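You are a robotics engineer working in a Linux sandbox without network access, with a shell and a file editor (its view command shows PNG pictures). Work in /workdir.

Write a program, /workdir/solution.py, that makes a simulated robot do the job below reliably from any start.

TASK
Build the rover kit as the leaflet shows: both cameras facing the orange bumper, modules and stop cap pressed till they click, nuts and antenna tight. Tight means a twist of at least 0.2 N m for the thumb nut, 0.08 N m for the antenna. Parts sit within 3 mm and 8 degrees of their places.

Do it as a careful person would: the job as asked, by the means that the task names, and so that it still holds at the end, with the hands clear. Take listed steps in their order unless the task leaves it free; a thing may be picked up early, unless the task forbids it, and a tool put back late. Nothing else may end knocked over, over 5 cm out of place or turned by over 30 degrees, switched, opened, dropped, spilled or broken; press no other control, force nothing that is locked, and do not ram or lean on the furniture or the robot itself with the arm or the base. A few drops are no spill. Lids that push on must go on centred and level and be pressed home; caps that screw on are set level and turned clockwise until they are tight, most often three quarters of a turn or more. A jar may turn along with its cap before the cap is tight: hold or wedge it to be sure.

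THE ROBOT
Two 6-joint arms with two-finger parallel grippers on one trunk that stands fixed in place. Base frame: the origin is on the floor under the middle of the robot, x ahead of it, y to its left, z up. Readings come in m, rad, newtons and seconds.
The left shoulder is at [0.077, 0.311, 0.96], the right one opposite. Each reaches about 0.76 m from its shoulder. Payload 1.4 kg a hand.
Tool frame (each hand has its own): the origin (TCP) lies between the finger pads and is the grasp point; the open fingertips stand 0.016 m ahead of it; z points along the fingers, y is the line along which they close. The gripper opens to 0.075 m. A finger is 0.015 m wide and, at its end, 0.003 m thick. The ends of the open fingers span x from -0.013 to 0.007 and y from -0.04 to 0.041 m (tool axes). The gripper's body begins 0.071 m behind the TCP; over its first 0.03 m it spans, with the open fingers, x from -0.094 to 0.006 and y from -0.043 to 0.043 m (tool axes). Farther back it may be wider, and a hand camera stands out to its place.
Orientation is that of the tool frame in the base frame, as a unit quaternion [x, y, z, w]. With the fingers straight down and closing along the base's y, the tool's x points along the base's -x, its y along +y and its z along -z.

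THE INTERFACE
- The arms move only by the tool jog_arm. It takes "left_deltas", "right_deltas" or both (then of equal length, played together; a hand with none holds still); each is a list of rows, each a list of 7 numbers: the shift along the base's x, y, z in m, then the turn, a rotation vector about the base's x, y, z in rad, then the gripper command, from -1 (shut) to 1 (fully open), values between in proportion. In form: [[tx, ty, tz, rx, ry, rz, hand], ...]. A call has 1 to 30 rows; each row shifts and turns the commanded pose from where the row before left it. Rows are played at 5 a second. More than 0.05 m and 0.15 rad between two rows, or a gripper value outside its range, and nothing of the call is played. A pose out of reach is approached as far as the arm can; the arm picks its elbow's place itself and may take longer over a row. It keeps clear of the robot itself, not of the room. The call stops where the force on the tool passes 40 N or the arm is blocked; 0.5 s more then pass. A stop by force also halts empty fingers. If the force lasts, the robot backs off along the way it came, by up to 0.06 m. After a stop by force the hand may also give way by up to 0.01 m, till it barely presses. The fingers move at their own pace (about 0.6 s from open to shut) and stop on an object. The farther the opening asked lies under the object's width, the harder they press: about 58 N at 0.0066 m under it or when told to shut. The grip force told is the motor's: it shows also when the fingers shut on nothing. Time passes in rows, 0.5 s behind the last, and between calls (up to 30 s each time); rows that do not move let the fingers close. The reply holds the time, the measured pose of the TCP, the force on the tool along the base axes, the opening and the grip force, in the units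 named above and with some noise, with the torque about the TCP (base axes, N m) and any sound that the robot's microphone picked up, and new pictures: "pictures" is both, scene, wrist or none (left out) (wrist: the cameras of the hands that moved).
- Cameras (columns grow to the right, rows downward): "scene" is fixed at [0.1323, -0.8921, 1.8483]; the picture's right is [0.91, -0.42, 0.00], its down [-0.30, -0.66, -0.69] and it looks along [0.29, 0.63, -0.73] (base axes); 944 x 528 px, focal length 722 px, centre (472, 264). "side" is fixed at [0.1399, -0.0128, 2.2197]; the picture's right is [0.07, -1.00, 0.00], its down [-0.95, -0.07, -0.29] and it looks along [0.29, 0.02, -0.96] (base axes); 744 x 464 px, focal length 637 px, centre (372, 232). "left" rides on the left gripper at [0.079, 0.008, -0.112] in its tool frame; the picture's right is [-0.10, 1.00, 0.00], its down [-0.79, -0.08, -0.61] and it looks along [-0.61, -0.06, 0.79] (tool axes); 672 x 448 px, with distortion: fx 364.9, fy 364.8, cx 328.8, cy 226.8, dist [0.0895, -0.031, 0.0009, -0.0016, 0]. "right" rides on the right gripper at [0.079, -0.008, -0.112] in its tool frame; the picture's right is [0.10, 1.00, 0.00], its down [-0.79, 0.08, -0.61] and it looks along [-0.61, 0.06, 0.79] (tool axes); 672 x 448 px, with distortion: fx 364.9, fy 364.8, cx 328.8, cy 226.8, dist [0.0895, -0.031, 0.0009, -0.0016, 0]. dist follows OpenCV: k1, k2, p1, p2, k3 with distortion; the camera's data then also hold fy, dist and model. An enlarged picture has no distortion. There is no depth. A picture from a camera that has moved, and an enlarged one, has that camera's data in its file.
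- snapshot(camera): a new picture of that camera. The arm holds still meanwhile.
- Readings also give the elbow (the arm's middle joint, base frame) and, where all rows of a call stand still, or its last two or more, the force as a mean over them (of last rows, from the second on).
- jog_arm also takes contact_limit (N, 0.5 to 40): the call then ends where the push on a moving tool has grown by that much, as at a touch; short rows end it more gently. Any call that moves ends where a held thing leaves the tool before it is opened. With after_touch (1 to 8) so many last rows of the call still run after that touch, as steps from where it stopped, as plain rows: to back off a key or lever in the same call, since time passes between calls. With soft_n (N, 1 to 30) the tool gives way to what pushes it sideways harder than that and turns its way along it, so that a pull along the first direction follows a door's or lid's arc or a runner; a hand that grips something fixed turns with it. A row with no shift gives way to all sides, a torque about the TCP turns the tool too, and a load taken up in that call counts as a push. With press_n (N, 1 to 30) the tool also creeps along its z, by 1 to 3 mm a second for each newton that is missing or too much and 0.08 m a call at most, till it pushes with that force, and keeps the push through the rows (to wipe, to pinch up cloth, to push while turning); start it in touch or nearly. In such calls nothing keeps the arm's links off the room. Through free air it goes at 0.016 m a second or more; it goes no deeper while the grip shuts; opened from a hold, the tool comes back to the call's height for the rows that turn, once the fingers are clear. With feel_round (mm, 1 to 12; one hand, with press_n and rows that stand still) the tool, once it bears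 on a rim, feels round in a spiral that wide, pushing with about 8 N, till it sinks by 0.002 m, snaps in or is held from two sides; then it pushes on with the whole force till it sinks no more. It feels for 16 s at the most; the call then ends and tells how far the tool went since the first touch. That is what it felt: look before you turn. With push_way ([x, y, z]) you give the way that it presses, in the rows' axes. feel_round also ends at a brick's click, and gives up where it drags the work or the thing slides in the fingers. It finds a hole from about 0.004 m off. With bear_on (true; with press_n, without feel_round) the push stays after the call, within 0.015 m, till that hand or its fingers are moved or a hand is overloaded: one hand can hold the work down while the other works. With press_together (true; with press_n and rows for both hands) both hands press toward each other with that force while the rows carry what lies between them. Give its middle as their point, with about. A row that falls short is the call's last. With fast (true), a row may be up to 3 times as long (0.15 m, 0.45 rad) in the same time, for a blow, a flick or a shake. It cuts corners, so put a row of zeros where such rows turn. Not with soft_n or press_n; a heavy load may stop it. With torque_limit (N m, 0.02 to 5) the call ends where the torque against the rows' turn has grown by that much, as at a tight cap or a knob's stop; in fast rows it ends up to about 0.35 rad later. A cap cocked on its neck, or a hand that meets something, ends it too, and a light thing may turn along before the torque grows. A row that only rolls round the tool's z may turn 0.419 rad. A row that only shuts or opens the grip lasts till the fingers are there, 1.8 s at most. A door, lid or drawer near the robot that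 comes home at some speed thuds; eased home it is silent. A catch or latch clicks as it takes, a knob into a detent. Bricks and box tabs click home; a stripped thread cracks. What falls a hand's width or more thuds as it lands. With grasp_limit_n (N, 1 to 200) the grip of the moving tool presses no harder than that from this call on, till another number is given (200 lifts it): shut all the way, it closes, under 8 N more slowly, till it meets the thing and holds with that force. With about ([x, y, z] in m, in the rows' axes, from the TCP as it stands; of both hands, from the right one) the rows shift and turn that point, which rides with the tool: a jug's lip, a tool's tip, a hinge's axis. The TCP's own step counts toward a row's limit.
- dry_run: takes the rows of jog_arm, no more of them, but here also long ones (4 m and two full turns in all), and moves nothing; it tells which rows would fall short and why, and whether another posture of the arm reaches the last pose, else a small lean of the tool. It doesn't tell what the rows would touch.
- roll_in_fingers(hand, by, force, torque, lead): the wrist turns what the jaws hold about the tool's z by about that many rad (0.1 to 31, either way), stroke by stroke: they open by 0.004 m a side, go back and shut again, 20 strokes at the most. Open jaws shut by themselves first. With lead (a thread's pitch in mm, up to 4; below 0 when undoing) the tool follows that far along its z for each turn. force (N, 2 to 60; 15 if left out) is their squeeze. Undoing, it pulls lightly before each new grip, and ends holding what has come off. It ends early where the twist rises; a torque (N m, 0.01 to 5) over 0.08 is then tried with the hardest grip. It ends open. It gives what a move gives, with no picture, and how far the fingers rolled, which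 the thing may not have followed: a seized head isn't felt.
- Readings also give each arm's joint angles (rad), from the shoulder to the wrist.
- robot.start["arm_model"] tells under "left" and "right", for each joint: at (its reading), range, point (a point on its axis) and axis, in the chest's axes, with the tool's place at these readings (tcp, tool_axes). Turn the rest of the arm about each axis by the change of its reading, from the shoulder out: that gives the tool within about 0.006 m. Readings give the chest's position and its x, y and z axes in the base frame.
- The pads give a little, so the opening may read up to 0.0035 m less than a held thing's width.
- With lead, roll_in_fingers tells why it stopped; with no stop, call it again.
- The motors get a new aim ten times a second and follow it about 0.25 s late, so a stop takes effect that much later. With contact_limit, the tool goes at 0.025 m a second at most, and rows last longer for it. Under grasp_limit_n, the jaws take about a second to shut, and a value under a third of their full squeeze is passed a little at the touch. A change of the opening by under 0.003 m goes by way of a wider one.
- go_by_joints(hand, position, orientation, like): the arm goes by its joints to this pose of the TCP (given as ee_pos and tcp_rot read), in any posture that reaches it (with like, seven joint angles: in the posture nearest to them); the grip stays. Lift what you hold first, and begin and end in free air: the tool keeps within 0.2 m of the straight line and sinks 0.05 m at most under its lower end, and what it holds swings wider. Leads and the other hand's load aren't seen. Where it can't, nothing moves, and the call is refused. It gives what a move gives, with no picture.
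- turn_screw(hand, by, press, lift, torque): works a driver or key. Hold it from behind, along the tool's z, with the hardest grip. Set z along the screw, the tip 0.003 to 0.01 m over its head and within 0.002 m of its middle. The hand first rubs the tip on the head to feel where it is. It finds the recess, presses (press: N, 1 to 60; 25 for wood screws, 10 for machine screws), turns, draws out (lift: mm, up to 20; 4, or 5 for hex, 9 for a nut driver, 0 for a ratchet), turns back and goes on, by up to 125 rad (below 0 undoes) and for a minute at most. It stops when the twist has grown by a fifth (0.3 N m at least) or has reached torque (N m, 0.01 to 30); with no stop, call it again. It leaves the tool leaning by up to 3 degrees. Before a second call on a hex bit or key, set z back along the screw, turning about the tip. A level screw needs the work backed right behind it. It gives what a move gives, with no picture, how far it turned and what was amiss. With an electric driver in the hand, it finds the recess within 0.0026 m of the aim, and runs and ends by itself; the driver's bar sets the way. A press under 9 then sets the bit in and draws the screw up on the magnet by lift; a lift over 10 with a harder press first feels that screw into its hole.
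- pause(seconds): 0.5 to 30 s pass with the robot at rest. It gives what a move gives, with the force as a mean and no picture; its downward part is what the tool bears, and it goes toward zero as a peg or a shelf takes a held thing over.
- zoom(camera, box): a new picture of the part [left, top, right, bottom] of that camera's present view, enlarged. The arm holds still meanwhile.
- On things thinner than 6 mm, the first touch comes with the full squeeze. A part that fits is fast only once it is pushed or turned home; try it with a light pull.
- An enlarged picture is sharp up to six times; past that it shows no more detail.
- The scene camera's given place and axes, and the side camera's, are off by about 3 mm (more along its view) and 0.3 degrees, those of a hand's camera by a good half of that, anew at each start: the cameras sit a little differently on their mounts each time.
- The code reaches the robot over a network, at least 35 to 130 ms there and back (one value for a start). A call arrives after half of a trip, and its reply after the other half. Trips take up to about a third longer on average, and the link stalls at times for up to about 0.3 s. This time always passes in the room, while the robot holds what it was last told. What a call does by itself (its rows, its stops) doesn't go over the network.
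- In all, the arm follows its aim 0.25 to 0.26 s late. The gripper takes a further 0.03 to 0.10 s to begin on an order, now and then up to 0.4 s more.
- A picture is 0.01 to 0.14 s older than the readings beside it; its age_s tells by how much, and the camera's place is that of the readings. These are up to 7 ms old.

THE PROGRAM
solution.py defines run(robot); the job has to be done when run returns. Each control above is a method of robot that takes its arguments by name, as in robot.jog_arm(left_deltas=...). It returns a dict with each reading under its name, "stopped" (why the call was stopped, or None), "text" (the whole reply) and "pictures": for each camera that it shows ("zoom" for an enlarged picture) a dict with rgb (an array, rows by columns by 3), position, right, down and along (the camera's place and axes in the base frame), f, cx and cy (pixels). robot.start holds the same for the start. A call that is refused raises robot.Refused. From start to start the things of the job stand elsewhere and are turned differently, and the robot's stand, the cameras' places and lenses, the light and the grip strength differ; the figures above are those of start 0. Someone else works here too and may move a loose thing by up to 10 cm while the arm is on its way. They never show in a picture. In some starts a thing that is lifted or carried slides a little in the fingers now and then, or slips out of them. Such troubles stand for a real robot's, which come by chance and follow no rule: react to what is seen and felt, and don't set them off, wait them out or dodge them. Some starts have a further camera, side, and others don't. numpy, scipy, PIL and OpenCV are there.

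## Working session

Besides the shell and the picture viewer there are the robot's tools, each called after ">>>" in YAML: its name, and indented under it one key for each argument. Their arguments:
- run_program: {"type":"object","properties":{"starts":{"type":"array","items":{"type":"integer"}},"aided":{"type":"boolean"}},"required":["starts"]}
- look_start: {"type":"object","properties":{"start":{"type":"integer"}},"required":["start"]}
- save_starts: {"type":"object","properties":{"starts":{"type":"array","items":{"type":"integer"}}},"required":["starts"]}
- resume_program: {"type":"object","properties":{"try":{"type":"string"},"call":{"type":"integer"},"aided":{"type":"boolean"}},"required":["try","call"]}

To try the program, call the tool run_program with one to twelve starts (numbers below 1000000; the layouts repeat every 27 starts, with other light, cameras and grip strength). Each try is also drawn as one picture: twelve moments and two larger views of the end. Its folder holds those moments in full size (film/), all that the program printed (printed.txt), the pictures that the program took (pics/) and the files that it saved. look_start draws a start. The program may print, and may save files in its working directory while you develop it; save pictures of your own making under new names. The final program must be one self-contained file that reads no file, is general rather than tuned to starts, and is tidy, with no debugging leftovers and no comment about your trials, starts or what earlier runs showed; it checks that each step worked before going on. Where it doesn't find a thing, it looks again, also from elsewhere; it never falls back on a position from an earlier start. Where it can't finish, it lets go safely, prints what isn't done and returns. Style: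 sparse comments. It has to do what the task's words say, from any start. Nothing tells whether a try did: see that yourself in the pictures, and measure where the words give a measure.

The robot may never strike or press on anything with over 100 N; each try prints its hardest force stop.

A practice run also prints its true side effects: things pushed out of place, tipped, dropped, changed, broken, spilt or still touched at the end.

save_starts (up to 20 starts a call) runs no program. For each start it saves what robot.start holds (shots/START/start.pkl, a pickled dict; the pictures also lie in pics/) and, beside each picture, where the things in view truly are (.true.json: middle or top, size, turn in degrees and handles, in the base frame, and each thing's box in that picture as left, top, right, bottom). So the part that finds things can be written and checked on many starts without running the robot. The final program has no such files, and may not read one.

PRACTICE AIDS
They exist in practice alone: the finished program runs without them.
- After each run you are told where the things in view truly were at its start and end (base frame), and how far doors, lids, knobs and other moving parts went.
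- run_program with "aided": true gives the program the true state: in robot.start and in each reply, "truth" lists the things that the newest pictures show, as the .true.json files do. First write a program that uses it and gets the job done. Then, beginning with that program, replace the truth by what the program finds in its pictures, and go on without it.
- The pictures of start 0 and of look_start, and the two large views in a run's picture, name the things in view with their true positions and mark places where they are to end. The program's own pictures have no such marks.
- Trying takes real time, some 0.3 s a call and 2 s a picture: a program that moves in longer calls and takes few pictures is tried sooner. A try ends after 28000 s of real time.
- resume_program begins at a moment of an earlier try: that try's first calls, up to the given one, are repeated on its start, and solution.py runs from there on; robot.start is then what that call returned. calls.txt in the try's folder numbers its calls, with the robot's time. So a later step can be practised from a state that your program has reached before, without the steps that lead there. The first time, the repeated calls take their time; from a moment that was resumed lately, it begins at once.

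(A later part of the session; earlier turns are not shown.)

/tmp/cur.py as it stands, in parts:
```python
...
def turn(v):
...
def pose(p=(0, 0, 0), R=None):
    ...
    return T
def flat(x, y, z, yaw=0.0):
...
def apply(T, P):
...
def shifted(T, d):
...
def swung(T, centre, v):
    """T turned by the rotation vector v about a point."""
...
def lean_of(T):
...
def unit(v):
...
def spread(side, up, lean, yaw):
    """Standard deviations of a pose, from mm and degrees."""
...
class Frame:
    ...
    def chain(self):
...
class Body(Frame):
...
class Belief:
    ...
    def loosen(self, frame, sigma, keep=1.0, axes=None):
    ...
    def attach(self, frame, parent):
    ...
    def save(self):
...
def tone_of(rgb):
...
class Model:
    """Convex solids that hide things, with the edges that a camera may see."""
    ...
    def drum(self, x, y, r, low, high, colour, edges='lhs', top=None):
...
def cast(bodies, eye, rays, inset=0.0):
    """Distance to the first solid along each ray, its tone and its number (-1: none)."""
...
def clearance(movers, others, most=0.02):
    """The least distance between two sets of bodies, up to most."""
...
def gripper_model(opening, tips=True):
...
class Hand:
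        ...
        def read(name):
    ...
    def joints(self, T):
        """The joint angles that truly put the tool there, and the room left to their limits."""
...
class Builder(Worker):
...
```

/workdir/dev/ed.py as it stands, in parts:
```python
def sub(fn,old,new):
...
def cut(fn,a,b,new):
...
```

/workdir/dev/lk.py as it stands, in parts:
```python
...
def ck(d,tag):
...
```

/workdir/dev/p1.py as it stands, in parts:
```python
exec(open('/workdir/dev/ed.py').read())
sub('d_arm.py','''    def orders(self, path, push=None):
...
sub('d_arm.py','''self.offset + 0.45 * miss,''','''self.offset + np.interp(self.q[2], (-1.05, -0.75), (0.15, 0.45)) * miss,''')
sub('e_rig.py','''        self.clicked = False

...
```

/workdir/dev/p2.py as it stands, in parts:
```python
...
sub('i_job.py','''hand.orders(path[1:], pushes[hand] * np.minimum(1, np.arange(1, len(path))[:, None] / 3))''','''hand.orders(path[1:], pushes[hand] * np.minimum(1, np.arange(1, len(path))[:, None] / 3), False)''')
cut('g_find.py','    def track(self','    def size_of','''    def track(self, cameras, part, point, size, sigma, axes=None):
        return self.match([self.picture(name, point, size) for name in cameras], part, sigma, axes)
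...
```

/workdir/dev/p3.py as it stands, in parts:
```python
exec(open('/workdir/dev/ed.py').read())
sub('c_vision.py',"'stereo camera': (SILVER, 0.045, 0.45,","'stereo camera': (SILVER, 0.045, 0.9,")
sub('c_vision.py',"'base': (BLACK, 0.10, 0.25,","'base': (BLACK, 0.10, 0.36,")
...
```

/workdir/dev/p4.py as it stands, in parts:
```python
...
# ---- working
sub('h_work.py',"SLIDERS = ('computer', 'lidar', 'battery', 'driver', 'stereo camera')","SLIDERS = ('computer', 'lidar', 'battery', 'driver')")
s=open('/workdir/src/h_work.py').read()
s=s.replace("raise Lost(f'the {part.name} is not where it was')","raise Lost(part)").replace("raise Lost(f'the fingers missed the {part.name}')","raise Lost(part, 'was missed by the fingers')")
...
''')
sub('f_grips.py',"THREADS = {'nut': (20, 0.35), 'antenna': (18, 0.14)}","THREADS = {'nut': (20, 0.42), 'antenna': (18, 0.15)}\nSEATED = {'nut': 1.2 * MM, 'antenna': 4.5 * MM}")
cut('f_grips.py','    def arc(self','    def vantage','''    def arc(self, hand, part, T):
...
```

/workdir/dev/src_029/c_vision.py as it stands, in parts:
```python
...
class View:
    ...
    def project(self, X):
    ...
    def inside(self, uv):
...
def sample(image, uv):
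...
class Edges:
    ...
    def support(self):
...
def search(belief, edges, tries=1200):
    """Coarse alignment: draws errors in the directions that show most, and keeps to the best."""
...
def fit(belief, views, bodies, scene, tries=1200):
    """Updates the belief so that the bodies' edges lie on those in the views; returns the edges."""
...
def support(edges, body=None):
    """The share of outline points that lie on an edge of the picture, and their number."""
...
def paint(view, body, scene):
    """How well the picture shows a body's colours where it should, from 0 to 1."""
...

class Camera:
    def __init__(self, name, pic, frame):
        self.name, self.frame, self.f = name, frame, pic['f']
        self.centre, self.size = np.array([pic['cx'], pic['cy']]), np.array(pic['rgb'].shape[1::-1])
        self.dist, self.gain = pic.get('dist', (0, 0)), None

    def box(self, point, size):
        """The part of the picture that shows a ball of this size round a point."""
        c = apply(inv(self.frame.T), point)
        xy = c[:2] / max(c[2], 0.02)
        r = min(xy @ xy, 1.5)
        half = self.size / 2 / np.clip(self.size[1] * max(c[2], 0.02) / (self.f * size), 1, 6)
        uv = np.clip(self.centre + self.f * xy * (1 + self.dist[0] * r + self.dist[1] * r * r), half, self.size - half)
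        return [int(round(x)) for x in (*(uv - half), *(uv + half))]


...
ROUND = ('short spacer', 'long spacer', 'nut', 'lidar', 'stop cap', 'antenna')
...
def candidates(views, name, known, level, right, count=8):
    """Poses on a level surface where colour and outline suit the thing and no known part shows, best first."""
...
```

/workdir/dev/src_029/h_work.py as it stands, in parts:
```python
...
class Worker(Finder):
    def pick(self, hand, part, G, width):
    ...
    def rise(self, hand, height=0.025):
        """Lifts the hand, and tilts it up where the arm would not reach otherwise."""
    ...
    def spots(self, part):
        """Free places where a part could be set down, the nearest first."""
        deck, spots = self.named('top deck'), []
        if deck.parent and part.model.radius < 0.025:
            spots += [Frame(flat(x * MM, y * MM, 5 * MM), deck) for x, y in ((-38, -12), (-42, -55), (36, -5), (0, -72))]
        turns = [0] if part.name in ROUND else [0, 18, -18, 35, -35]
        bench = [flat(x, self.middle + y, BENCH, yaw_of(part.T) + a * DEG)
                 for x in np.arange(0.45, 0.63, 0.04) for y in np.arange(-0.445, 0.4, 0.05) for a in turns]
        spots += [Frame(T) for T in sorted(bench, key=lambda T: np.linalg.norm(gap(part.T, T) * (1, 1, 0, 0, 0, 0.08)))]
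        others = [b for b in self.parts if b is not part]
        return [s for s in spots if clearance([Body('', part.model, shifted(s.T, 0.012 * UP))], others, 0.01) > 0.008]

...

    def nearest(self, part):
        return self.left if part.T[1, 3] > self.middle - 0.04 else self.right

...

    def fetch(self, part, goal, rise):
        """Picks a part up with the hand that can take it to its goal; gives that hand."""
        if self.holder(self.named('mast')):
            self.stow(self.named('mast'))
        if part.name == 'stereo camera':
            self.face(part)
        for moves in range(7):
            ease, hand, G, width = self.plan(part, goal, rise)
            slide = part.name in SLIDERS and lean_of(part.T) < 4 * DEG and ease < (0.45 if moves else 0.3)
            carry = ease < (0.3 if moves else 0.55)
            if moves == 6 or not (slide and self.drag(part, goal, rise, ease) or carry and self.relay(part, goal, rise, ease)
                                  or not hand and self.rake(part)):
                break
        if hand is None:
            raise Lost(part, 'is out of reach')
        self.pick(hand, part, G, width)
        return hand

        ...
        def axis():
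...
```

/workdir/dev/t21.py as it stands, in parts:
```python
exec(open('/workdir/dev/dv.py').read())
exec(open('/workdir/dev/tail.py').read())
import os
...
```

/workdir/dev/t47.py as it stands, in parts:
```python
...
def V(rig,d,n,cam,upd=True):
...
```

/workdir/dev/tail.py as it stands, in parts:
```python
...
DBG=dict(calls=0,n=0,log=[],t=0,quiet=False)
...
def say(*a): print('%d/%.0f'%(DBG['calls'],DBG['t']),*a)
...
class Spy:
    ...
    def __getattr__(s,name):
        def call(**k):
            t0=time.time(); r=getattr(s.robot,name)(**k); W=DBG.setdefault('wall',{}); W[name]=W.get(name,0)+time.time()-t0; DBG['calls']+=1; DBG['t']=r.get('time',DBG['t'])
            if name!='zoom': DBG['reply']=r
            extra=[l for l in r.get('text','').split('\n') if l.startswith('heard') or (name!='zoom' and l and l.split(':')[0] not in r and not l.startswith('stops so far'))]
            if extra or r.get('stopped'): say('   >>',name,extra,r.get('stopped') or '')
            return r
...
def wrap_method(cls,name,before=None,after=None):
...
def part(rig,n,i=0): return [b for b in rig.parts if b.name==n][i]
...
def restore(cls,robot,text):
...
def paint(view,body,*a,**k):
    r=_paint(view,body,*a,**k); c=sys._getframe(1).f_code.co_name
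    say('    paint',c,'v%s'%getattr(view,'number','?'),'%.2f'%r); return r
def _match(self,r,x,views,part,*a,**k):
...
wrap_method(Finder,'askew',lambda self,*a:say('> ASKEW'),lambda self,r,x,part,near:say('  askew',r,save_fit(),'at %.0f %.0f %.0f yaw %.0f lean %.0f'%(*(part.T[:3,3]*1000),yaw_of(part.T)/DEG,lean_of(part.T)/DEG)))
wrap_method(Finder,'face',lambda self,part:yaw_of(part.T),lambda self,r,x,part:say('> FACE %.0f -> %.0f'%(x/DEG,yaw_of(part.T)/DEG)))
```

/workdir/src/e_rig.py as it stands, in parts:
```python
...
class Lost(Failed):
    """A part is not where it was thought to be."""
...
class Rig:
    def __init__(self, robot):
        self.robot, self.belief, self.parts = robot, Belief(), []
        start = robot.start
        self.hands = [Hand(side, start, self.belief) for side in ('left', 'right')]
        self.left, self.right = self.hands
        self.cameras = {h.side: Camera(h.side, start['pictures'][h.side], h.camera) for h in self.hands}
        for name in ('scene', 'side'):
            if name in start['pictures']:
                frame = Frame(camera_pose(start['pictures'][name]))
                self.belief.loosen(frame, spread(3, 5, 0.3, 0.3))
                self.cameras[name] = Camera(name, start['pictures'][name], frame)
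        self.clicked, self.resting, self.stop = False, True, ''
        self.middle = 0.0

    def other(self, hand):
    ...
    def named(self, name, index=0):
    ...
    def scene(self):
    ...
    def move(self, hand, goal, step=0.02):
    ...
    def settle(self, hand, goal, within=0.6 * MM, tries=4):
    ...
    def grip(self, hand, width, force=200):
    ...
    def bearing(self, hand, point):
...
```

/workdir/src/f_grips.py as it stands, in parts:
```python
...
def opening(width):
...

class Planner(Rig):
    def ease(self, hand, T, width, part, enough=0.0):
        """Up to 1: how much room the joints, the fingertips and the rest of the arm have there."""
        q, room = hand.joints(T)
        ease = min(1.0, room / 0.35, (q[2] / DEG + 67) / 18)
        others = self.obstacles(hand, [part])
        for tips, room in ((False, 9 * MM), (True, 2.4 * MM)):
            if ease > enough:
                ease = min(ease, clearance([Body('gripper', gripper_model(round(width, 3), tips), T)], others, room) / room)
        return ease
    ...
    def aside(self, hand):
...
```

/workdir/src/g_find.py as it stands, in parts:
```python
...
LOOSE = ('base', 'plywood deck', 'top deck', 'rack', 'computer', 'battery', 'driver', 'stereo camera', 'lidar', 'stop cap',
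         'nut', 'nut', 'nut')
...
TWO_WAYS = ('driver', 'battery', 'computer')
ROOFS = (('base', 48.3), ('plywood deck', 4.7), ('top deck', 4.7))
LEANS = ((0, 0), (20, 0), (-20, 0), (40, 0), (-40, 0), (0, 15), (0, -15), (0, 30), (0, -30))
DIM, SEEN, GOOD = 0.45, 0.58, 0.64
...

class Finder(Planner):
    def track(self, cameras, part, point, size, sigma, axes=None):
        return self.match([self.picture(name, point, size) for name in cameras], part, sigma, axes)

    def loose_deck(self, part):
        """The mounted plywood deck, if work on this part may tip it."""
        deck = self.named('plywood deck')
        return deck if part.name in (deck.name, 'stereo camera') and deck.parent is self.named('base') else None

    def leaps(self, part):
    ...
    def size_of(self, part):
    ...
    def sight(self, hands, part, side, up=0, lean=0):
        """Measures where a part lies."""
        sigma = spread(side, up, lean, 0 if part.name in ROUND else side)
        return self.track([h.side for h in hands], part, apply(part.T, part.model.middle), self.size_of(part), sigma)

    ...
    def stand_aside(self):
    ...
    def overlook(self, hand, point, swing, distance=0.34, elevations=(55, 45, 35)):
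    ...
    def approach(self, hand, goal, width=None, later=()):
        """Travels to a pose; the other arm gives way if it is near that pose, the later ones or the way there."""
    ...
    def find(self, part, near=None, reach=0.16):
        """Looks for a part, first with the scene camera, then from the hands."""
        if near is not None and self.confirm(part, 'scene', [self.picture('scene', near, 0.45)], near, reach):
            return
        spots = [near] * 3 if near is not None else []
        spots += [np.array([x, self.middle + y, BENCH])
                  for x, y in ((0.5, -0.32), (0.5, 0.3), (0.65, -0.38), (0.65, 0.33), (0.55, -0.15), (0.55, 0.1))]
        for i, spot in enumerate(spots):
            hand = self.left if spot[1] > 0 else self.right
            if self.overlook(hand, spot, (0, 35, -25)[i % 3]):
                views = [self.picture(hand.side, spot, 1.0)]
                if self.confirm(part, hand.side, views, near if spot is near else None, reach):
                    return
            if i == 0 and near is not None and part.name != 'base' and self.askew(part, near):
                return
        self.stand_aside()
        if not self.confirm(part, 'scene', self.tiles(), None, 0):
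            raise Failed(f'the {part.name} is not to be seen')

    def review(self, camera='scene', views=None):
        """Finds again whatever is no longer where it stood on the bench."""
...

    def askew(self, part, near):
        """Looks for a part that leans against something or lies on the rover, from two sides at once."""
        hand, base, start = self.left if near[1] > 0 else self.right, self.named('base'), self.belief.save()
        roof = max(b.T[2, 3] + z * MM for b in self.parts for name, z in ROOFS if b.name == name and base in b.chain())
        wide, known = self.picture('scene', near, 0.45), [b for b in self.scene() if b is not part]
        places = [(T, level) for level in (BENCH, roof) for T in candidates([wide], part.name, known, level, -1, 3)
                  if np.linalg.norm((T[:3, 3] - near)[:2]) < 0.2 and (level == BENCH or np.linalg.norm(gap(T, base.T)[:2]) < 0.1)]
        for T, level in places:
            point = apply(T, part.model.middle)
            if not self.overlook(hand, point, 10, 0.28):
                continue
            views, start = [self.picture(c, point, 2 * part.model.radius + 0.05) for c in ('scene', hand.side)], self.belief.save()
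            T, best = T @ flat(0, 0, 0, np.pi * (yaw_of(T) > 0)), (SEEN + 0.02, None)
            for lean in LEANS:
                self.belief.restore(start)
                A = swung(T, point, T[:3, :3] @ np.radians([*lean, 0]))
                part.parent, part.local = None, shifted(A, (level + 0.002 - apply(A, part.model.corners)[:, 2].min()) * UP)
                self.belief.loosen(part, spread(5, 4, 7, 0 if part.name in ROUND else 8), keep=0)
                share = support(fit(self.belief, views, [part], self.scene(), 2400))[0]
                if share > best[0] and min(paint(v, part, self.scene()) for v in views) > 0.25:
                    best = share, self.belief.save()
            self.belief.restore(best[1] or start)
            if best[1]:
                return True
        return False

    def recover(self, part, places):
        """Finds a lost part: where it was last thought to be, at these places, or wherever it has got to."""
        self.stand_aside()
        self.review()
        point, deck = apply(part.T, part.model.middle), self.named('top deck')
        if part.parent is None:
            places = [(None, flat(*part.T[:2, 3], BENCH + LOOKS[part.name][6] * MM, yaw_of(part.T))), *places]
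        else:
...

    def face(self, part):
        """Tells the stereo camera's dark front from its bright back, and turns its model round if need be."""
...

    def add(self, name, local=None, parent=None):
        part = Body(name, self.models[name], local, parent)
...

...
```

View /tmp/m.jpg

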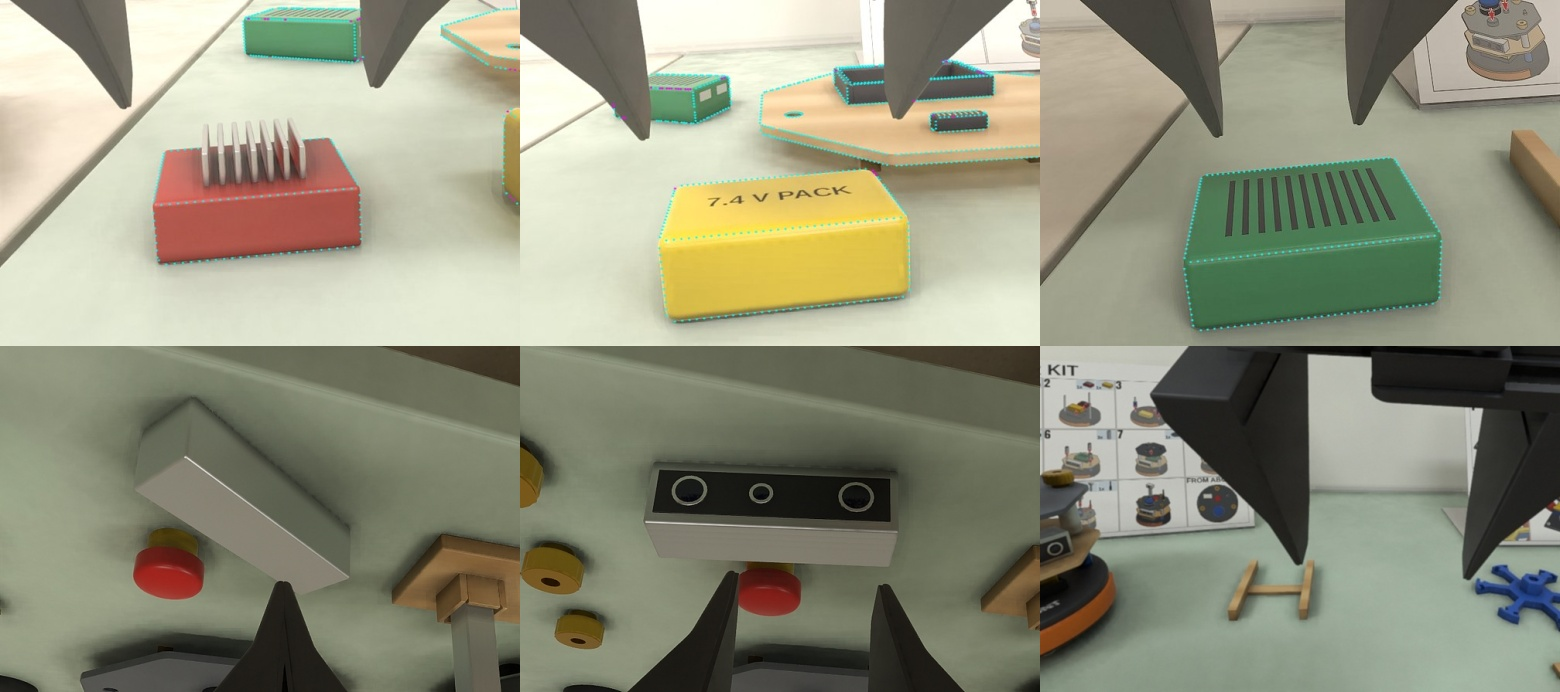

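```bash
cd /workdir; cat > /tmp/e2.py <<'EOF'
exec(open('/workdir/dev/ed.py').read())
sub('c_vision.py',"""class Camera:
""","""# patches with dark print, lenses or a slot on them: the middle and the two half sides (mm)
PRINTS = {
    'battery': [((0, 0, 25), (20, 0, 0), (0, 5, 0))],
    'computer': [((0, 0, 25), (22, 0, 0), (0, 12, 0))],
    'driver': [((0, 0, 20), (14, 0, 0), (0, 10, 0))],
    'stereo camera': [((x, -12, 13), (11, 0, 0), (0, 0, 11)) for x in (-31, 31)] + [((0, 0, 0), (0, 8, 0), (16, 0, 0))],
}


def prints(view, body, scene):
    \"\"\"The number of a body's printed patches that show where they should, less those that fail to.\"\"\"
    eye, count = view.frame.T[:3, 3], 0
    a, b = np.mgrid[-1:1:25j, -1:1:25j].reshape(2, -1, 1)
    for middle, u, v in PRINTS.get(body.name, ()):
        X = apply(body.T, (middle + a * u + b * v) * MM)
        uv = view.project(X)[0]
        depth = cast([other for other in scene if other is not body], eye, unit(X - eye), -2 * MM)[0]
        seen = view.inside(uv) & (depth > np.linalg.norm(X - eye, axis=1))
        if seen.mean() > 0.6 and unit(eye - X.mean(0)) @ body.T[:3, :3] @ unit(np.cross(u, v)) > 0.3:
            dark, light = np.percentile(tone_of(sample(view.image, uv[None, seen])[0, :, 1]), (5, 92))
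            count += np.clip((light - dark - 0.33) / 0.12, -1, 1)
    return count


class Camera:
""")
sub('g_find.py',"""class Finder(Planner):
""","""def laid(part, T, turns):
    \"\"\"Poses of a part on the same spot as T, each after a turn about the vertical and one about its own axes (degrees).\"\"\"
    middle, floor = apply(T, part.model.middle), apply(T, part.model.corners)[:, 2].min()
    heading = np.arctan2(T[1, 0], T[0, 0])
    poses = [pose(middle, turn((heading + yaw * DEG) * UP) @ turn(np.radians([*lean, 0]))) @ pose(-part.model.middle) for yaw, lean in turns]
    return [shifted(A, (floor - apply(A, part.model.corners)[:, 2].min()) * UP) for A in poses]


def postures(name):
    \"\"\"The ways in which a part may come to rest on a level surface.\"\"\"
    if name in ROUND:
        return [(yaw, (90, 0)) for yaw in range(0, 360, 30)] + [(0, (0, 0))] + [(0, (180, 0))] * (name in LOOSE)
    return [(yaw, (roll, 0)) for yaw in ((0,) if name in TWO_WAYS else (0, 180)) for roll in (0, 90, -90, 180) if name in PRINTS]


class Finder(Planner):
""")
sub('g_find.py',"apply(part.T, part.model.middle), self.size_of(part), sigma)","apply(part.T, part.model.middle), self.size_of(part), sigma, pose(part.T[:3, 3]))")
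cut('g_find.py',"    def askew(","    def recover(","""    def inspect(self, part, poses, slack=0.05):
        \"\"\"Tries these poses in views from several sides and keeps the best, or else the first; gives whether it fits.\"\"\"
        point, scores, share = apply(poses[0], part.model.middle), 0.03 * np.eye(len(poses))[0], 0
        hand = self.left if point[1] > 0 else self.right

        def trial(T):
            self.belief.restore(start)
            part.parent, part.local = None, T
            spins = part.name in ROUND and abs(T[2, 2]) > 0.99
            self.belief.loosen(part, spread(5, 4 * slack, 7 * slack, 0 if spins else 10), keep=0, axes=pose(point))
            share = support(fit(self.belief, views, [part], self.scene(), 2400))[0]
            share *= min(paint(view, part, self.scene()) for view in views) > 0.25
            return share + 0.03 * sum(prints(view, part, self.scene()) for view in views), share, part.T, self.belief.save()

        for swing in (0, 35, -30):
            if self.overlook(hand, point, swing, 0.22, (38, 30, 46, 55)):
                views = [self.picture(camera, point, 2 * part.model.radius + 0.05) for camera in ('scene', hand.side)]
                start = self.belief.save()
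                gains, shares, poses, beliefs = zip(*map(trial, poses))
                scores = scores + gains
                best = int(np.argmax(scores))
                share = shares[best]
                self.belief.restore(beliefs[best] if share > SEEN else start)
                if share < DIM or all(s < scores[best] - 0.08 or np.abs(gap(T, poses[best])).max() < 0.1 for s, T in zip(scores, poses)):
                    break
        if part.name in TWO_WAYS and part.T[1, 0] > 0:
            self.belief.loosen(part, spread(1.5, 1, 1, 1.5), keep=0)
            part.local = part.local @ flat(0, 0, 0, np.pi)
        return share > SEEN

    def askew(self, part, near):
        \"\"\"Looks for a part that has toppled, leans against something or lies on the rover.\"\"\"
        base, wide = self.named('base'), self.picture('scene', near, 0.45)
        roof = max(b.T[2, 3] + z * MM for b in self.parts for name, z in ROOFS if b.name == name and base in b.chain())
        places = [T for level in (BENCH, roof) for T in candidates([wide], part.name, [b for b in self.scene() if b is not part], level, -1, 3)
                  if np.linalg.norm((T[:3, 3] - near)[:2]) < 0.25 and (level == BENCH or np.linalg.norm(gap(T, base.T)[:2]) < 0.1)]
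        return any(self.inspect(part, laid(part, T, [(0, lean) for lean in LEANS] + postures(part.name)), 1) for T in places)

""")
cut('g_find.py',"    def face(","    def add(","")
sub('g_find.py',"""        self.stand_aside()
        self.review()
        point, deck""","""        self.fallen = part
        self.stand_aside()
        self.review()
        point, deck""")
sub('e_rig.py',"        self.middle = 0.0\n","        self.middle, self.fallen = 0.0, None\n")
sub('f_grips.py',"""class Planner(Rig):
""","""def grasps(part):
    \"\"\"Tool poses that grip a toppled part, each with the width gripped and the axes that it can then be turned about.\"\"\"
    T, middle = part.T, apply(part.T, part.model.middle)
    spins = part.name in ROUND and T[2, 2] < -0.7
    x, y = T[:2, 2 if part.name in ROUND else 0]
    for heading in np.arctan2(y, x) + np.radians(np.arange(0, 360, 20 if spins else 90)):
        F = flat(*middle, heading)
        long, wide, high = np.ptp(apply(inv(F) @ T, part.model.corners), axis=0)
        # A part that is rolled onto one finger only drops off it if it is long and held by its end.
        axes = [s * F[:3, k] for k in ((0, 1) if long > 0.06 else (1,)) for s in (-1, 1)]
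        for tilt in np.radians([44, 58, 52, 30, 15, 0, -8, -16] * bool(wide < 0.07)):
            R = aim(heading, tilt)
            point = apply(F, (min(0, 0.016 - long / 2), 0, max(0, 0.0025 + 0.007 * (abs(R[2, 0]) - R[2, 2]) - high / 2)))
            yield pose(point - 0.01 * R[:, 2], R), wide, axes


class Planner(Rig):
""")
sub('h_work.py',"""    def nearest(self, part):
""","""    def landing(self, hand, part, G, width, quarter, spots, enough):
        \"\"\"The easiest tool pose for letting go of a part that is to end turned by a rotation vector; it may fall the last bit.\"\"\"
        best, R = (enough, None), turn(quarter) @ G[:3, :3]
        x, y, _ = R[:, 2] - R[:, 0]
        corners, middle = (apply(inv(G) @ part.T, P) for P in (part.model.corners, part.model.middle))
        tips = gripper_model(round(width, 3)).corners
        for short in np.radians([0, 8, -8, 16, -16, 23, -23, 30, -30]):
            A = turn((0, short, 0)) @ turn(-np.arctan2(y, x) * UP) @ R
            foot = corners[np.argmin(corners @ A[2])]
            drop = max(0.001, 0.003 + A[2] @ foot - (tips @ A[2]).min())
            if drop > 0.008 or short and np.sign(short) * A[0] @ (foot - middle) < 1.2 * MM:
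                continue
            for spot in spots:
                for swing in np.radians([0, 25, -25, 50, -50, 180]):
                    B = turn((self.bearing(hand, spot) + swing) * UP) @ A
                    H = pose(spot - B @ middle + (drop + A[2] @ (middle - foot)) * UP, B)
                    cost = 0.3 * abs(short) + 0.02
                    ease = self.ease(hand, H, width, part, best[0] + cost) - cost if best[0] + cost < 1 else 0
                    if ease > best[0] and hand.joints(shifted(H, 0.03 * UP))[1] > 0.1:
                        best = ease + 0.02, H
        return best

    def tumble(self, part):
        \"\"\"Turns a toppled part a quarter toward upright, or else sets it down where that is easier.\"\"\"
        others = [b for b in self.parts if b is not part]
        ball = Model().drum(0, 0, part.model.radius / MM + 12, 3, 30, None)
        free = [T[:3, 3] for T in (flat(x + part.model.radius, self.middle + y, BENCH) for x in np.arange(0.43, 0.62, 0.03)
                                   for y in np.arange(-0.445, 0.42, 0.04)) if clearance([Body('', ball, T)], others) > 0]
        best = 0.05, None
        for G, width, axes in grasps(part):
            quarters = [v for v in np.pi / 2 * np.array(axes) if lean_of(turn(v) @ part.T[:3, :3]) < lean_of(part.T) - 0.7]
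            for hand in self.hands:
                here = min(self.ease(hand, shifted(G, z * UP), opening(width), part, 0.15) for z in (0, 0.03))
                spots = sorted(free, key=lambda p: np.linalg.norm(p - hand.origin[:3, 3]))[:8:2]
                for quarter, worth in [(v, 1) for v in quarters] + [(np.zeros(3), 0.25)]:
                    if here > max(0.15, best[0] / worth + 0.03):
                        there, H = self.landing(hand, part, G, min(OPEN, width + 0.024), quarter, spots, max(0.15, best[0] / worth + 0.03))
                        best = best if H is None else (worth * min(here, there), hand, G, width, H)
        if best[1] is None:
            raise Lost(part, 'has toppled where it cannot be gripped')
        _, hand, G, width, H = best
        P = H @ inv(G) @ part.T
        self.pick(hand, part, G, width)
        self.approach(hand, shifted(H, 0.03 * UP), later=[H])
        self.move(hand, H, 0.006)
        self.settle(hand, H, 2 * MM, 2)
        hand.held = None
        self.belief.attach(part, None)
        self.grip(hand, min(OPEN, width + 0.024))
        back = unit((H[:3, 0] - H[:3, 2]) * (1, 1, 0)) * abs(H[2, 1])
        self.move(hand, shifted(hand.T, 0.035 * back + 0.004 * UP), 0.006)
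        self.rise(hand, 0.04)
        up = max(np.r_[P[:3, :3].T, -P[:3, :3].T], key=lambda axis: axis[2])
        P = swung(part.T, apply(part.T, part.model.middle), unit(np.cross(up, UP)) * np.arccos(min(1, up[2])))
        part.local = shifted(P, (BENCH + 0.5 * MM - apply(P, part.model.corners)[:, 2].min()) * UP)

    def nearest(self, part):
""")
sub('h_work.py',"""        if part.name == 'stereo camera':
            self.face(part)
        for moves in range(7):
""","""        if part.name == 'stereo camera' and part is not self.fallen:
            self.inspect(part, [part.T, part.T @ flat(0, 0, 0, np.pi)])
        for moves in range(7):
            if part is self.fallen and part.parent is not self.named('rack') and postures(part.name):
                self.right_up(part)
""")
sub('h_work.py',"""    def fetch(self""","""    def right_up(self, part):
        for _ in range(6):
            if not self.inspect(part, [part.T] + laid(part, part.T, postures(part.name))):
                raise Lost(part)
            if lean_of(part.T) < 60 * DEG:
                return
            self.tumble(part)
        raise Lost(part, 'does not come upright')

    def fetch(self""")
sub('h_work.py',"[0, 18, -18, 35, -35]\n","[0, 18, -18, 35, -35] + [70, -70, 105, -105] * (part is self.fallen)\n")
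s=open('/workdir/dev/tail.py').read()
s=s[:s.index("wrap_method(Finder,'face'")]+'''_prints=prints
def prints(view,body,scene):
    r=_prints(view,body,scene); DBG.setdefault('prints',[]).append((view.number,r,lean_of(body.T)/DEG,np.degrees(np.arctan2(body.T[1,0],body.T[0,0])))); return r
def _inspect(self,r,x,part,poses,*a):
    fits=DBG.pop('fits',[]); P=DBG.pop('prints',[]); n=len(poses)
    for k in range(0,len(fits),n):
        F=fits[k:k+n]; Q=P[2*k:2*k+2*n]; sc=[f[5]+0.03*(Q[2*i][1]+Q[2*i+1][1]) for i,f in enumerate(F)]; o=np.argsort(sc)[::-1]
        for im,v in zip(F[o[0]][0],F[o[0]][1]): cv2.imwrite('v%04d.jpg'%v.number,(im[::-1,::-1] if v.frame.parent is not None else im)[...,::-1],[cv2.IMWRITE_JPEG_QUALITY,85])
        say('  inspect v%d'%F[0][1][1].number,' '.join('[%d l%.0f h%.0f] %.2f%+.1f%+.1f'%(i,*Q[2*i][2:],F[i][5],Q[2*i][1],Q[2*i+1][1]) for i in o[:5]))
    say('> INSPECT',part.name,r,'at %.0f %.0f %.0f head %.0f lean %.0f'%(*(apply(part.T,part.model.middle)*1000),np.degrees(np.arctan2(part.T[1,0],part.T[0,0])),lean_of(part.T)/DEG))
wrap_method(Finder,'inspect',lambda *a:(DBG.pop('fits',0),DBG.pop('prints',0)),_inspect)
def _pick(self,hand,part,G,width):
    f=sys._getframe(2)
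    if f.f_code.co_name=='tumble':
        L=f.f_locals; say('> TUMBLE %.2f'%L['best'][0],hand.side,'w %.0f'%(width*1000),'pick z',G[:3,2].round(2).tolist(),'put z',L['H'][:3,2].round(2).tolist(),'y',L['H'][:3,1].round(2).tolist(),'at',L['H'][:3,3]*1000,'lean %.0f -> %.0f'%(lean_of(part.T)/DEG,lean_of(L['P'])/DEG),'%.1fs'%(time.process_time()-DBG['t0']))
wrap_method(Worker,'pick',_pick)
wrap_method(Worker,'tumble',lambda *a:DBG.update(t0=time.process_time()))
'''
s=s.replace("    say('    paint',c,","    c!='<genexpr>' and say('    paint',c,").replace("if l.startswith('heard') or","if l.startswith('heard') or 'out of reach' in l or")
open('/workdir/dev/tail.py','w').write(s)
EOF
python3 /tmp/e2.py; cat dev/dv.py | head; cat > dev/t64.py <<'EOF'
exec(open('/workdir/dev/t47.py').read().split("if __name__")[0])
os.chdir('/tmp')
def fake(rig,d,ns):
    it=iter(ns); rig.overlook=lambda *a,**k: bool(todo) and todo.pop()
    todo=[True]*(len(ns)//2)
    def picture(cam,*a):
        v=V(rig,d,next(it),cam); return v
    rig.picture=picture
d='/workdir/runs/029_start85'; rig=ck(d,'8'); p=rig.named('stereo camera'); p.local=flat(0.447,-0.225,BENCH,56*DEG); aside(rig)
fake(rig,d,[275,278]); t=time.time()
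rig.inspect(p,[p.T]+laid(p,p.T,postures(p.name))); print(time.time()-t)
for s in (85,73,101):
    d='/workdir/runs/029_start%d'%s; txt=open(d+'/printed.txt').read(); rig=ck(d,'8'); p=rig.named('stereo camera'); aside(rig)
    a=int(re.search(r'confirm stereo camera scene True.*v(\d+):',txt).group(1)); b=int(re.search(r'paint <genexpr> v(\d+)',txt).group(1))
    fake(rig,d,[a,b]); rig.inspect(p,[p.T]+laid(p,p.T,postures(p.name)))
EOF
OMP_NUM_THREADS=1 python3 dev/t64.py
```

```text
import glob, pickle, json, sys, time
_src=''.join(open(f).read() for f in sorted(glob.glob('/workdir/src/[a-y]_*.py')))
exec(compile(_src,'src','exec'))
np.set_printoptions(precision=4,suppress=True,linewidth=170)
def draw(view,edges=None,bodies=None,scene=None,k=1,gamma=1.0):
    im=cv2.resize((255*(view.rgb/255.)**gamma).astype(np.uint8),None,fx=k,fy=k,interpolation=cv2.INTER_CUBIC)
    if bodies is not None: edges=[Edges(view,b,scene or bodies) for b in bodies]
    for e in edges:
        if e.view is not view or not len(e): continue
        s=e.support() if hasattr(e,'found') else np.ones(len(e))
234/0   inspect v278 [6 l90 h-125] 0.72+0.0+0.0 [2 l90 h55] 0.72-0.7-1.0 [1 l1 h56] 0.67+0.0+0.0 [0 l1 h56] 0.67+0.0+0.0 [8 l179 h-124] 0.67-1.0-1.0
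234/0 > INSPECT stereo camera True at 447 -227 752 head -125 lean 90
2.4462029933929443
234/0   inspect v237 [1 l0 h-79] 0.79+0.0+2.0 [0 l0 h-79] 0.79+0.0+2.0 [8 l180 h101] 0.79-1.0+1.0 [2 l89 h-79] 0.70+0.0+0.0 [6 l91 h101] 0.70+0.0-0.8
234/0 > INSPECT stereo camera True at 442 -260 753 head -79 lean 0
269/0   inspect v272 [0 l0 h-82] 0.74+0.0+2.0 [1 l0 h-82] 0.74+0.0+2.0 [8 l180 h98] 0.74-1.0+1.0 [2 l90 h-82] 0.54+0.0+0.0 [5 l0 h98] 0.43+0.0+0.0
269/0 > INSPECT stereo camera True at 460 -222 753 head -82 lean 0
222/0   inspect v225 [0 l0 h-98] 0.77+0.0+2.0 [1 l0 h-98] 0.77+0.0+2.0 [8 l180 h82] 0.77-1.0+1.0 [5 l1 h82] 0.74+0.0+0.0 [4 l179 h-98] 0.74-1.0-1.0
222/0 > INSPECT stereo camera True at 462 -245 753 head -98 lean 0
```

```bash
cd /workdir; cat > dev/mk18.sh <<'EOF'
#!/bin/bash
cd /workdir; python3 - <<'PY'
import textwrap
s=open('/workdir/src/h_work.py').read(); i=s.index('    def tumble'); j=s.index('    def nearest')
t=textwrap.dedent(s[i:j]).replace("lean_of(turn(v) @ part.T[:3, :3]) < lean_of(part.T) - 0.7]","lean_of(turn(v) @ part.T[:3, :3]) > lean_of(part.T) + 0.7 and (part.name in ROUND or DBG['way']*v@part.T[:3,0]>1)]").replace("[(np.zeros(3), 0.25)]","[]")
assert "DBG['way']" in t
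open('/workdir/dev/e18a.py','w').write('\n'+t+'Worker.topple=tumble\n')
PY
dev/mk.sh e18a.py e18.py e16.py
EOF
chmod +x dev/mk18.sh; sed -i 's/spins = part.name in ROUND and T\[2, 2\] < -0.7/spins = part.name in ROUND and abs(T[2, 2]) > 0.7/' src/f_grips.py
cat > dev/e18.py <<'EOF'
def _st0(self):
    rng=np.random.default_rng(int(self.robot.start['pictures']['scene']['rgb'].sum()))
    def trial(name,times):
        def g():
            p=min((b for b in self.parts if b.name==name),key=lambda b:b.T[0,3]); DBG['way']=rng.choice([-1,1])
            try:
                for k in range(times):
                    say('> TOPPLE',name,DBG['way']); DBG['t0']=time.process_time(); self.topple(p)
                    if k<times-1: self.inspect(p,[p.T]+laid(p,p.T,postures(name)))
                p.local=laid(p,p.T,[(0,(0,0))])[0]
                self.recover(p,[]); self.right_up(p); say('> RIGHTED',name)
            except Failed as e:
                say('FAILED',e)
                if any(h.held for h in self.hands): raise
        return name,g
    yield 'look round',self.survey
    yield trial('stereo camera',1+(rng.random()<0.2))
    yield trial('nut',1+(rng.random()<0.3))
    yield trial(rng.choice(['battery','battery','computer','stop cap','driver']),1)
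Builder.steps=_st0
EOF
dev/mk18.sh; cat > dev/t65.py <<'EOF'
exec(open('/workdir/dev/t47.py').read().split("if __name__")[0])
exec(open('/workdir/dev/e18a.py').read())
class Stop(Exception): pass
def stop(*a,**k): raise Stop
d='/workdir/runs/029_start'+sys.argv[1]; rig=ck(d,'1'); rig.approach=stop
for name in ('stereo camera','nut','battery','computer','stop cap'):
    p=min((b for b in rig.parts if b.name==name),key=lambda b:b.T[0,3]); T=p.local; DBG['way']=1
    for how in [None]+([(y,(r,0)) for y,r in ((0,90),(0,-90),(70,90),(0,180))]):
        p.local=T if how is None else laid(p,T,[how])[0]; print(name,how,end=' '); DBG['t0']=time.process_time()
        try: (rig.topple if how is None else rig.tumble)(p)
        except Stop: pass
        except Failed as e: print(e)
    p.local=T
EOF
export OMP_NUM_THREADS=1; (timeout 100 python3 dev/t65.py 85 > /tmp/a.txt 2>&1 &  timeout 100 python3 dev/t65.py 113 > /tmp/b.txt 2>&1; wait); cat /tmp/a.txt /tmp/b.txt | cut -c1-220
```

```text
stereo camera None the stereo camera has toppled where it cannot be gripped
stereo camera (0, (90, 0)) 33/0 > TUMBLE 0.24 right w 25 pick z [0.1, -0.49, -0.87] put z [0.5, -0.05, -0.87] y [0.1, 0.99, 0.0] at [ 624.54 -359.37  761.72] lean 90 -> 90 0.2s
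stereo camera (0, (-90, 0)) 33/0 > TUMBLE 0.24 right w 25 pick z [0.1, -0.49, -0.87] put z [0.5, -0.05, -0.87] y [0.1, 0.99, 0.0] at [ 624.54 -359.37  761.72] lean 90 -> 90 0.2s
stereo camera (70, (90, 0)) 33/0 > TUMBLE 0.25 right w 25 pick z [0.69, -0.11, -0.72] put z [0.69, -0.07, -0.72] y [0.1, 0.99, 0.0] at [ 622.61 -359.17  760.59] lean 90 -> 90 0.1s
stereo camera (0, (180, 0)) 33/0 > TUMBLE 0.24 right w 24 pick z [0.1, -0.49, -0.87] put z [0.5, -0.05, -0.87] y [0.1, 0.99, 0.0] at [ 624.54 -359.37  762.36] lean 180 -> 180 0.3s
nut None the nut has toppled where it cannot be gripped
nut (0, (90, 0)) 33/0 > TUMBLE 0.92 right w 25 pick z [0.85, -0.0, -0.53] put z [-0.27, -0.07, -0.96] y [-0.27, 0.96, -0.0] at [ 447.58 -362.05  760.51] lean 90 -> 16 0.3s
nut (0, (-90, 0)) 33/0 > TUMBLE 0.84 right w 25 pick z [-0.14, 0.0, -0.99] put z [0.78, -0.13, -0.62] y [0.16, 0.99, 0.0] at [ 437.15 -361.52  758.67] lean 90 -> 30 0.2s
nut (70, (90, 0)) 33/0 > TUMBLE 0.84 right w 25 pick z [0.05, 0.13, -0.99] put z [0.78, -0.13, -0.62] y [0.16, 0.99, -0.0] at [ 437.15 -361.52  758.67] lean 90 -> 30 0.2s
nut (0, (180, 0)) 33/0 > TUMBLE 0.88 right w 25 pick z [0.02, 0.14, -0.99] put z [0.83, 0.23, -0.52] y [-0.27, 0.96, -0.0] at [ 434.54 -365.72  767.32] lean 180 -> 113 0.7s
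battery None 33/0 > TUMBLE 0.84 left w 68 pick z [0.0, -0.0, -1.0] put z [0.87, 0.04, -0.5] y [-0.04, 1.0, -0.0] at [460.65 316.8  770.1 ] lean 0 -> 60 0.3s
battery (0, (90, 0)) 33/0 > TUMBLE 0.88 left w 68 pick z [0.83, -0.18, -0.53] put z [-0.14, -0.07, -0.99] y [-0.46, 0.89, -0.0] at [471.69 317.92 768.96] lean 90 -> 23 0.3s
battery (0, (-90, 0)) 33/0 > TUMBLE 0.84 left w 68 pick z [0.0, -0.0, -1.0] put z [0.87, 0.04, -0.5] y [-0.04, 1.0, -0.0] at [461.65 316.84 770.1 ] lean 90 -> 30 0.2s
battery (70, (90, 0)) 33/0 > TUMBLE 0.84 left w 68 pick z [0.42, 0.67, -0.62] put z [-0.16, -0.21, -0.97] y [-0.79, 0.61, -0.0] at [471.88 319.25 768.74] lean 90 -> 23 0.3s
battery (0, (180, 0)) 33/0 > TUMBLE 0.92 left w 36 pick z [0.06, 0.27, -0.96] put z [0.85, 0.04, -0.53] y [-0.04, 1.0, 0.0] at [456.87 316.64 764.99] lean 180 -> 106 0.3s
computer None the computer has toppled where it cannot be gripped
computer (0, (90, 0)) the computer has toppled where it cannot be gripped
computer (0, (-90, 0)) the computer has toppled where it cannot be gripped
computer (70, (90, 0)) the computer has toppled where it cannot be gripped
computer (0, (180, 0)) the computer has toppled where it cannot be gripped
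stop cap None 33/0 > TUMBLE 0.88 right w 29 pick z [-0.04, 0.13, -0.99] put z [0.83, -0.22, -0.52] y [0.26, 0.97, 0.0] at [ 438.87 -400.59  767.32] lean 0 -> 67 0.7s
stop cap (0, (90, 0)) 33/0 > TUMBLE 0.64 right w 29 pick z [0.79, -0.0, -0.62] put z [-0.21, -0.15, -0.97] y [-0.59, 0.81, 0.0] at [ 479.24 -401.27  765.39] lean 90 -> 23 0.3s
stop cap (0, (-90, 0)) 33/0 > TUMBLE 0.68 right w 29 pick z [-0.14, 0.0, -0.99] put z [0.83, -0.22, -0.52] y [0.26, 0.97, 0.0] at [ 438.87 -400.59  767.32] lean 90 -> 23 0.2s
stop cap (70, (90, 0)) 33/0 > TUMBLE 0.46 right w 29 pick z [0.05, 0.13, -0.99] put z [0.83, -0.22, -0.52] y [0.26, 0.97, 0.0] at [ 438.87 -400.59  767.32] lean 90 -> 23 0.2s
stop cap (0, (180, 0)) 33/0 > TUMBLE 0.88 right w 29 pick z [-0.02, 0.14, -0.99] put z [0.83, -0.22, -0.52] y [0.26, 0.97, 0.0] at [ 438.87 -400.59  767.32] lean 180 -> 113 0.7s
stereo camera None the stereo camera has toppled where it cannot be gripped
stereo camera (0, (90, 0)) the stereo camera has toppled where it cannot be gripped
stereo camera (0, (-90, 0)) the stereo camera has toppled where it cannot be gripped
stereo camera (70, (90, 0)) 39/0 > TUMBLE 0.25 left w 25 pick z [0.6, -0.36, -0.72] put z [0.68, 0.15, -0.72] y [-0.22, 0.98, 0.0] at [593.27 420.66 760.59] lean 90 -> 90 0.2s
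stereo camera (0, (180, 0)) the stereo camera has toppled where it cannot be gripped
nut None 39/0 > TUMBLE 0.36 right w 25 pick z [0.73, -0.43, -0.53] put z [-0.41, -0.34, -0.85] y [-0.64, 0.77, 0.0] at [ 452.22 -365.69  762.02] lean 0 -> 90 0.7s
nut (0, (90, 0)) 39/0 > TUMBLE 0.88 right w 25 pick z [0.69, -0.0, -0.72] put z [-0.38, 0.07, -0.92] y [0.18, 0.98, 0.0] at [ 448.77 -372.41  760.6 ] lean 90 -> 23 0.2s
nut (0, (-90, 0)) 39/0 > TUMBLE 0.84 right w 25 pick z [-0.14, 0.0, -0.99] put z [0.49, 0.61, -0.62] y [-0.78, 0.63, 0.0] at [ 439.99 -297.84  758.67] lean 90 -> 30 0.2s
nut (70, (90, 0)) 39/0 > TUMBLE 0.84 right w 25 pick z [0.05, 0.13, -0.99] put z [0.49, 0.61, -0.62] y [-0.78, 0.63, -0.0] at [ 439.99 -297.84  758.67] lean 90 -> 30 0.2s
nut (0, (180, 0)) 39/0 > TUMBLE 0.96 right w 25 pick z [0.8, 0.29, -0.53] put z [-0.37, 0.16, -0.91] y [0.4, 0.92, -0.0] at [ 452.4  -294.99  764.3 ] lean 180 -> 98 0.7s
battery None 39/0 > TUMBLE 0.84 left w 68 pick z [0.0, 0.0, -1.0] put z [0.79, -0.35, -0.5] y [0.4, 0.91, 0.0] at [461.46 312.21 770.1 ] lean 0 -> 60 0.2s
battery (0, (90, 0)) 39/0 > TUMBLE 0.88 left w 68 pick z [0.78, 0.11, -0.62] put z [-0.16, -0.2, -0.97] y [-0.78, 0.63, 0.0] at [471.92 310.32 768.74] lean 90 -> 23 0.3s
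battery (0, (-90, 0)) 39/0 > TUMBLE 0.83 left w 68 pick z [0.0, 0.0, -1.0] put z [0.87, 0.02, -0.5] y [-0.02, 1.0, 0.0] at [461.64 308.13 770.1 ] lean 90 -> 30 0.2s
battery (70, (90, 0)) 39/0 > TUMBLE 0.92 left w 68 pick z [0.06, 0.27, -0.96] put z [0.85, 0.02, -0.53] y [-0.02, 1.0, 0.0] at [461.82 308.14 764.53] lean 90 -> 16 0.3s
battery (0, (180, 0)) 39/0 > TUMBLE 0.92 left w 36 pick z [-0.04, 0.27, -0.96] put z [0.85, 0.02, -0.53] y [-0.02, 1.0, 0.0] at [456.86 308.04 764.99] lean 180 -> 106 0.3s
computer None the computer has toppled where it cannot be gripped
computer (0, (90, 0)) the computer has toppled where it cannot be gripped
computer (0, (-90, 0)) the computer has toppled where it cannot be gripped
computer (70, (90, 0)) the computer has toppled where it cannot be gripped
computer (0, (180, 0)) the computer has toppled where it cannot be gripped
stop cap None 39/0 > TUMBLE 0.88 right w 29 pick z [0.0, 0.14, -0.99] put z [0.54, 0.67, -0.52] y [-0.78, 0.63, -0.0] at [ 441.78 -298.38  767.32] lean 0 -> 67 0.7s
stop cap (0, (90, 0)) 39/0 > TUMBLE 0.87 right w 29 pick z [0.69, -0.0, -0.72] put z [-0.39, -0.01, -0.92] y [-0.02, 1.0, 0.0] at [ 451.06 -291.61  764.93] lean 90 -> 23 0.2s
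stop cap (0, (-90, 0)) 39/0 > TUMBLE 0.88 right w 29 pick z [-0.14, 0.0, -0.99] put z [0.54, 0.67, -0.52] y [-0.78, 0.63, 0.0] at [ 441.78 -298.38  767.32] lean 90 -> 23 0.2s
stop cap (70, (90, 0)) 39/0 > TUMBLE 0.70 right w 29 pick z [0.24, 0.65, -0.72] put z [-0.39, -0.01, -0.92] y [-0.02, 1.0, 0.0] at [ 451.06 -291.61  764.93] lean 90 -> 23 0.2s
stop cap (0, (180, 0)) 39/0 > TUMBLE 0.88 right w 29 pick z [-0.02, 0.14, -0.99] put z [0.54, 0.67, -0.52] y [-0.78, 0.63, -0.0] at [ 441.78 -298.38  767.32] lean 180 -> 113 0.7s
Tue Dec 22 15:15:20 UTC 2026
```

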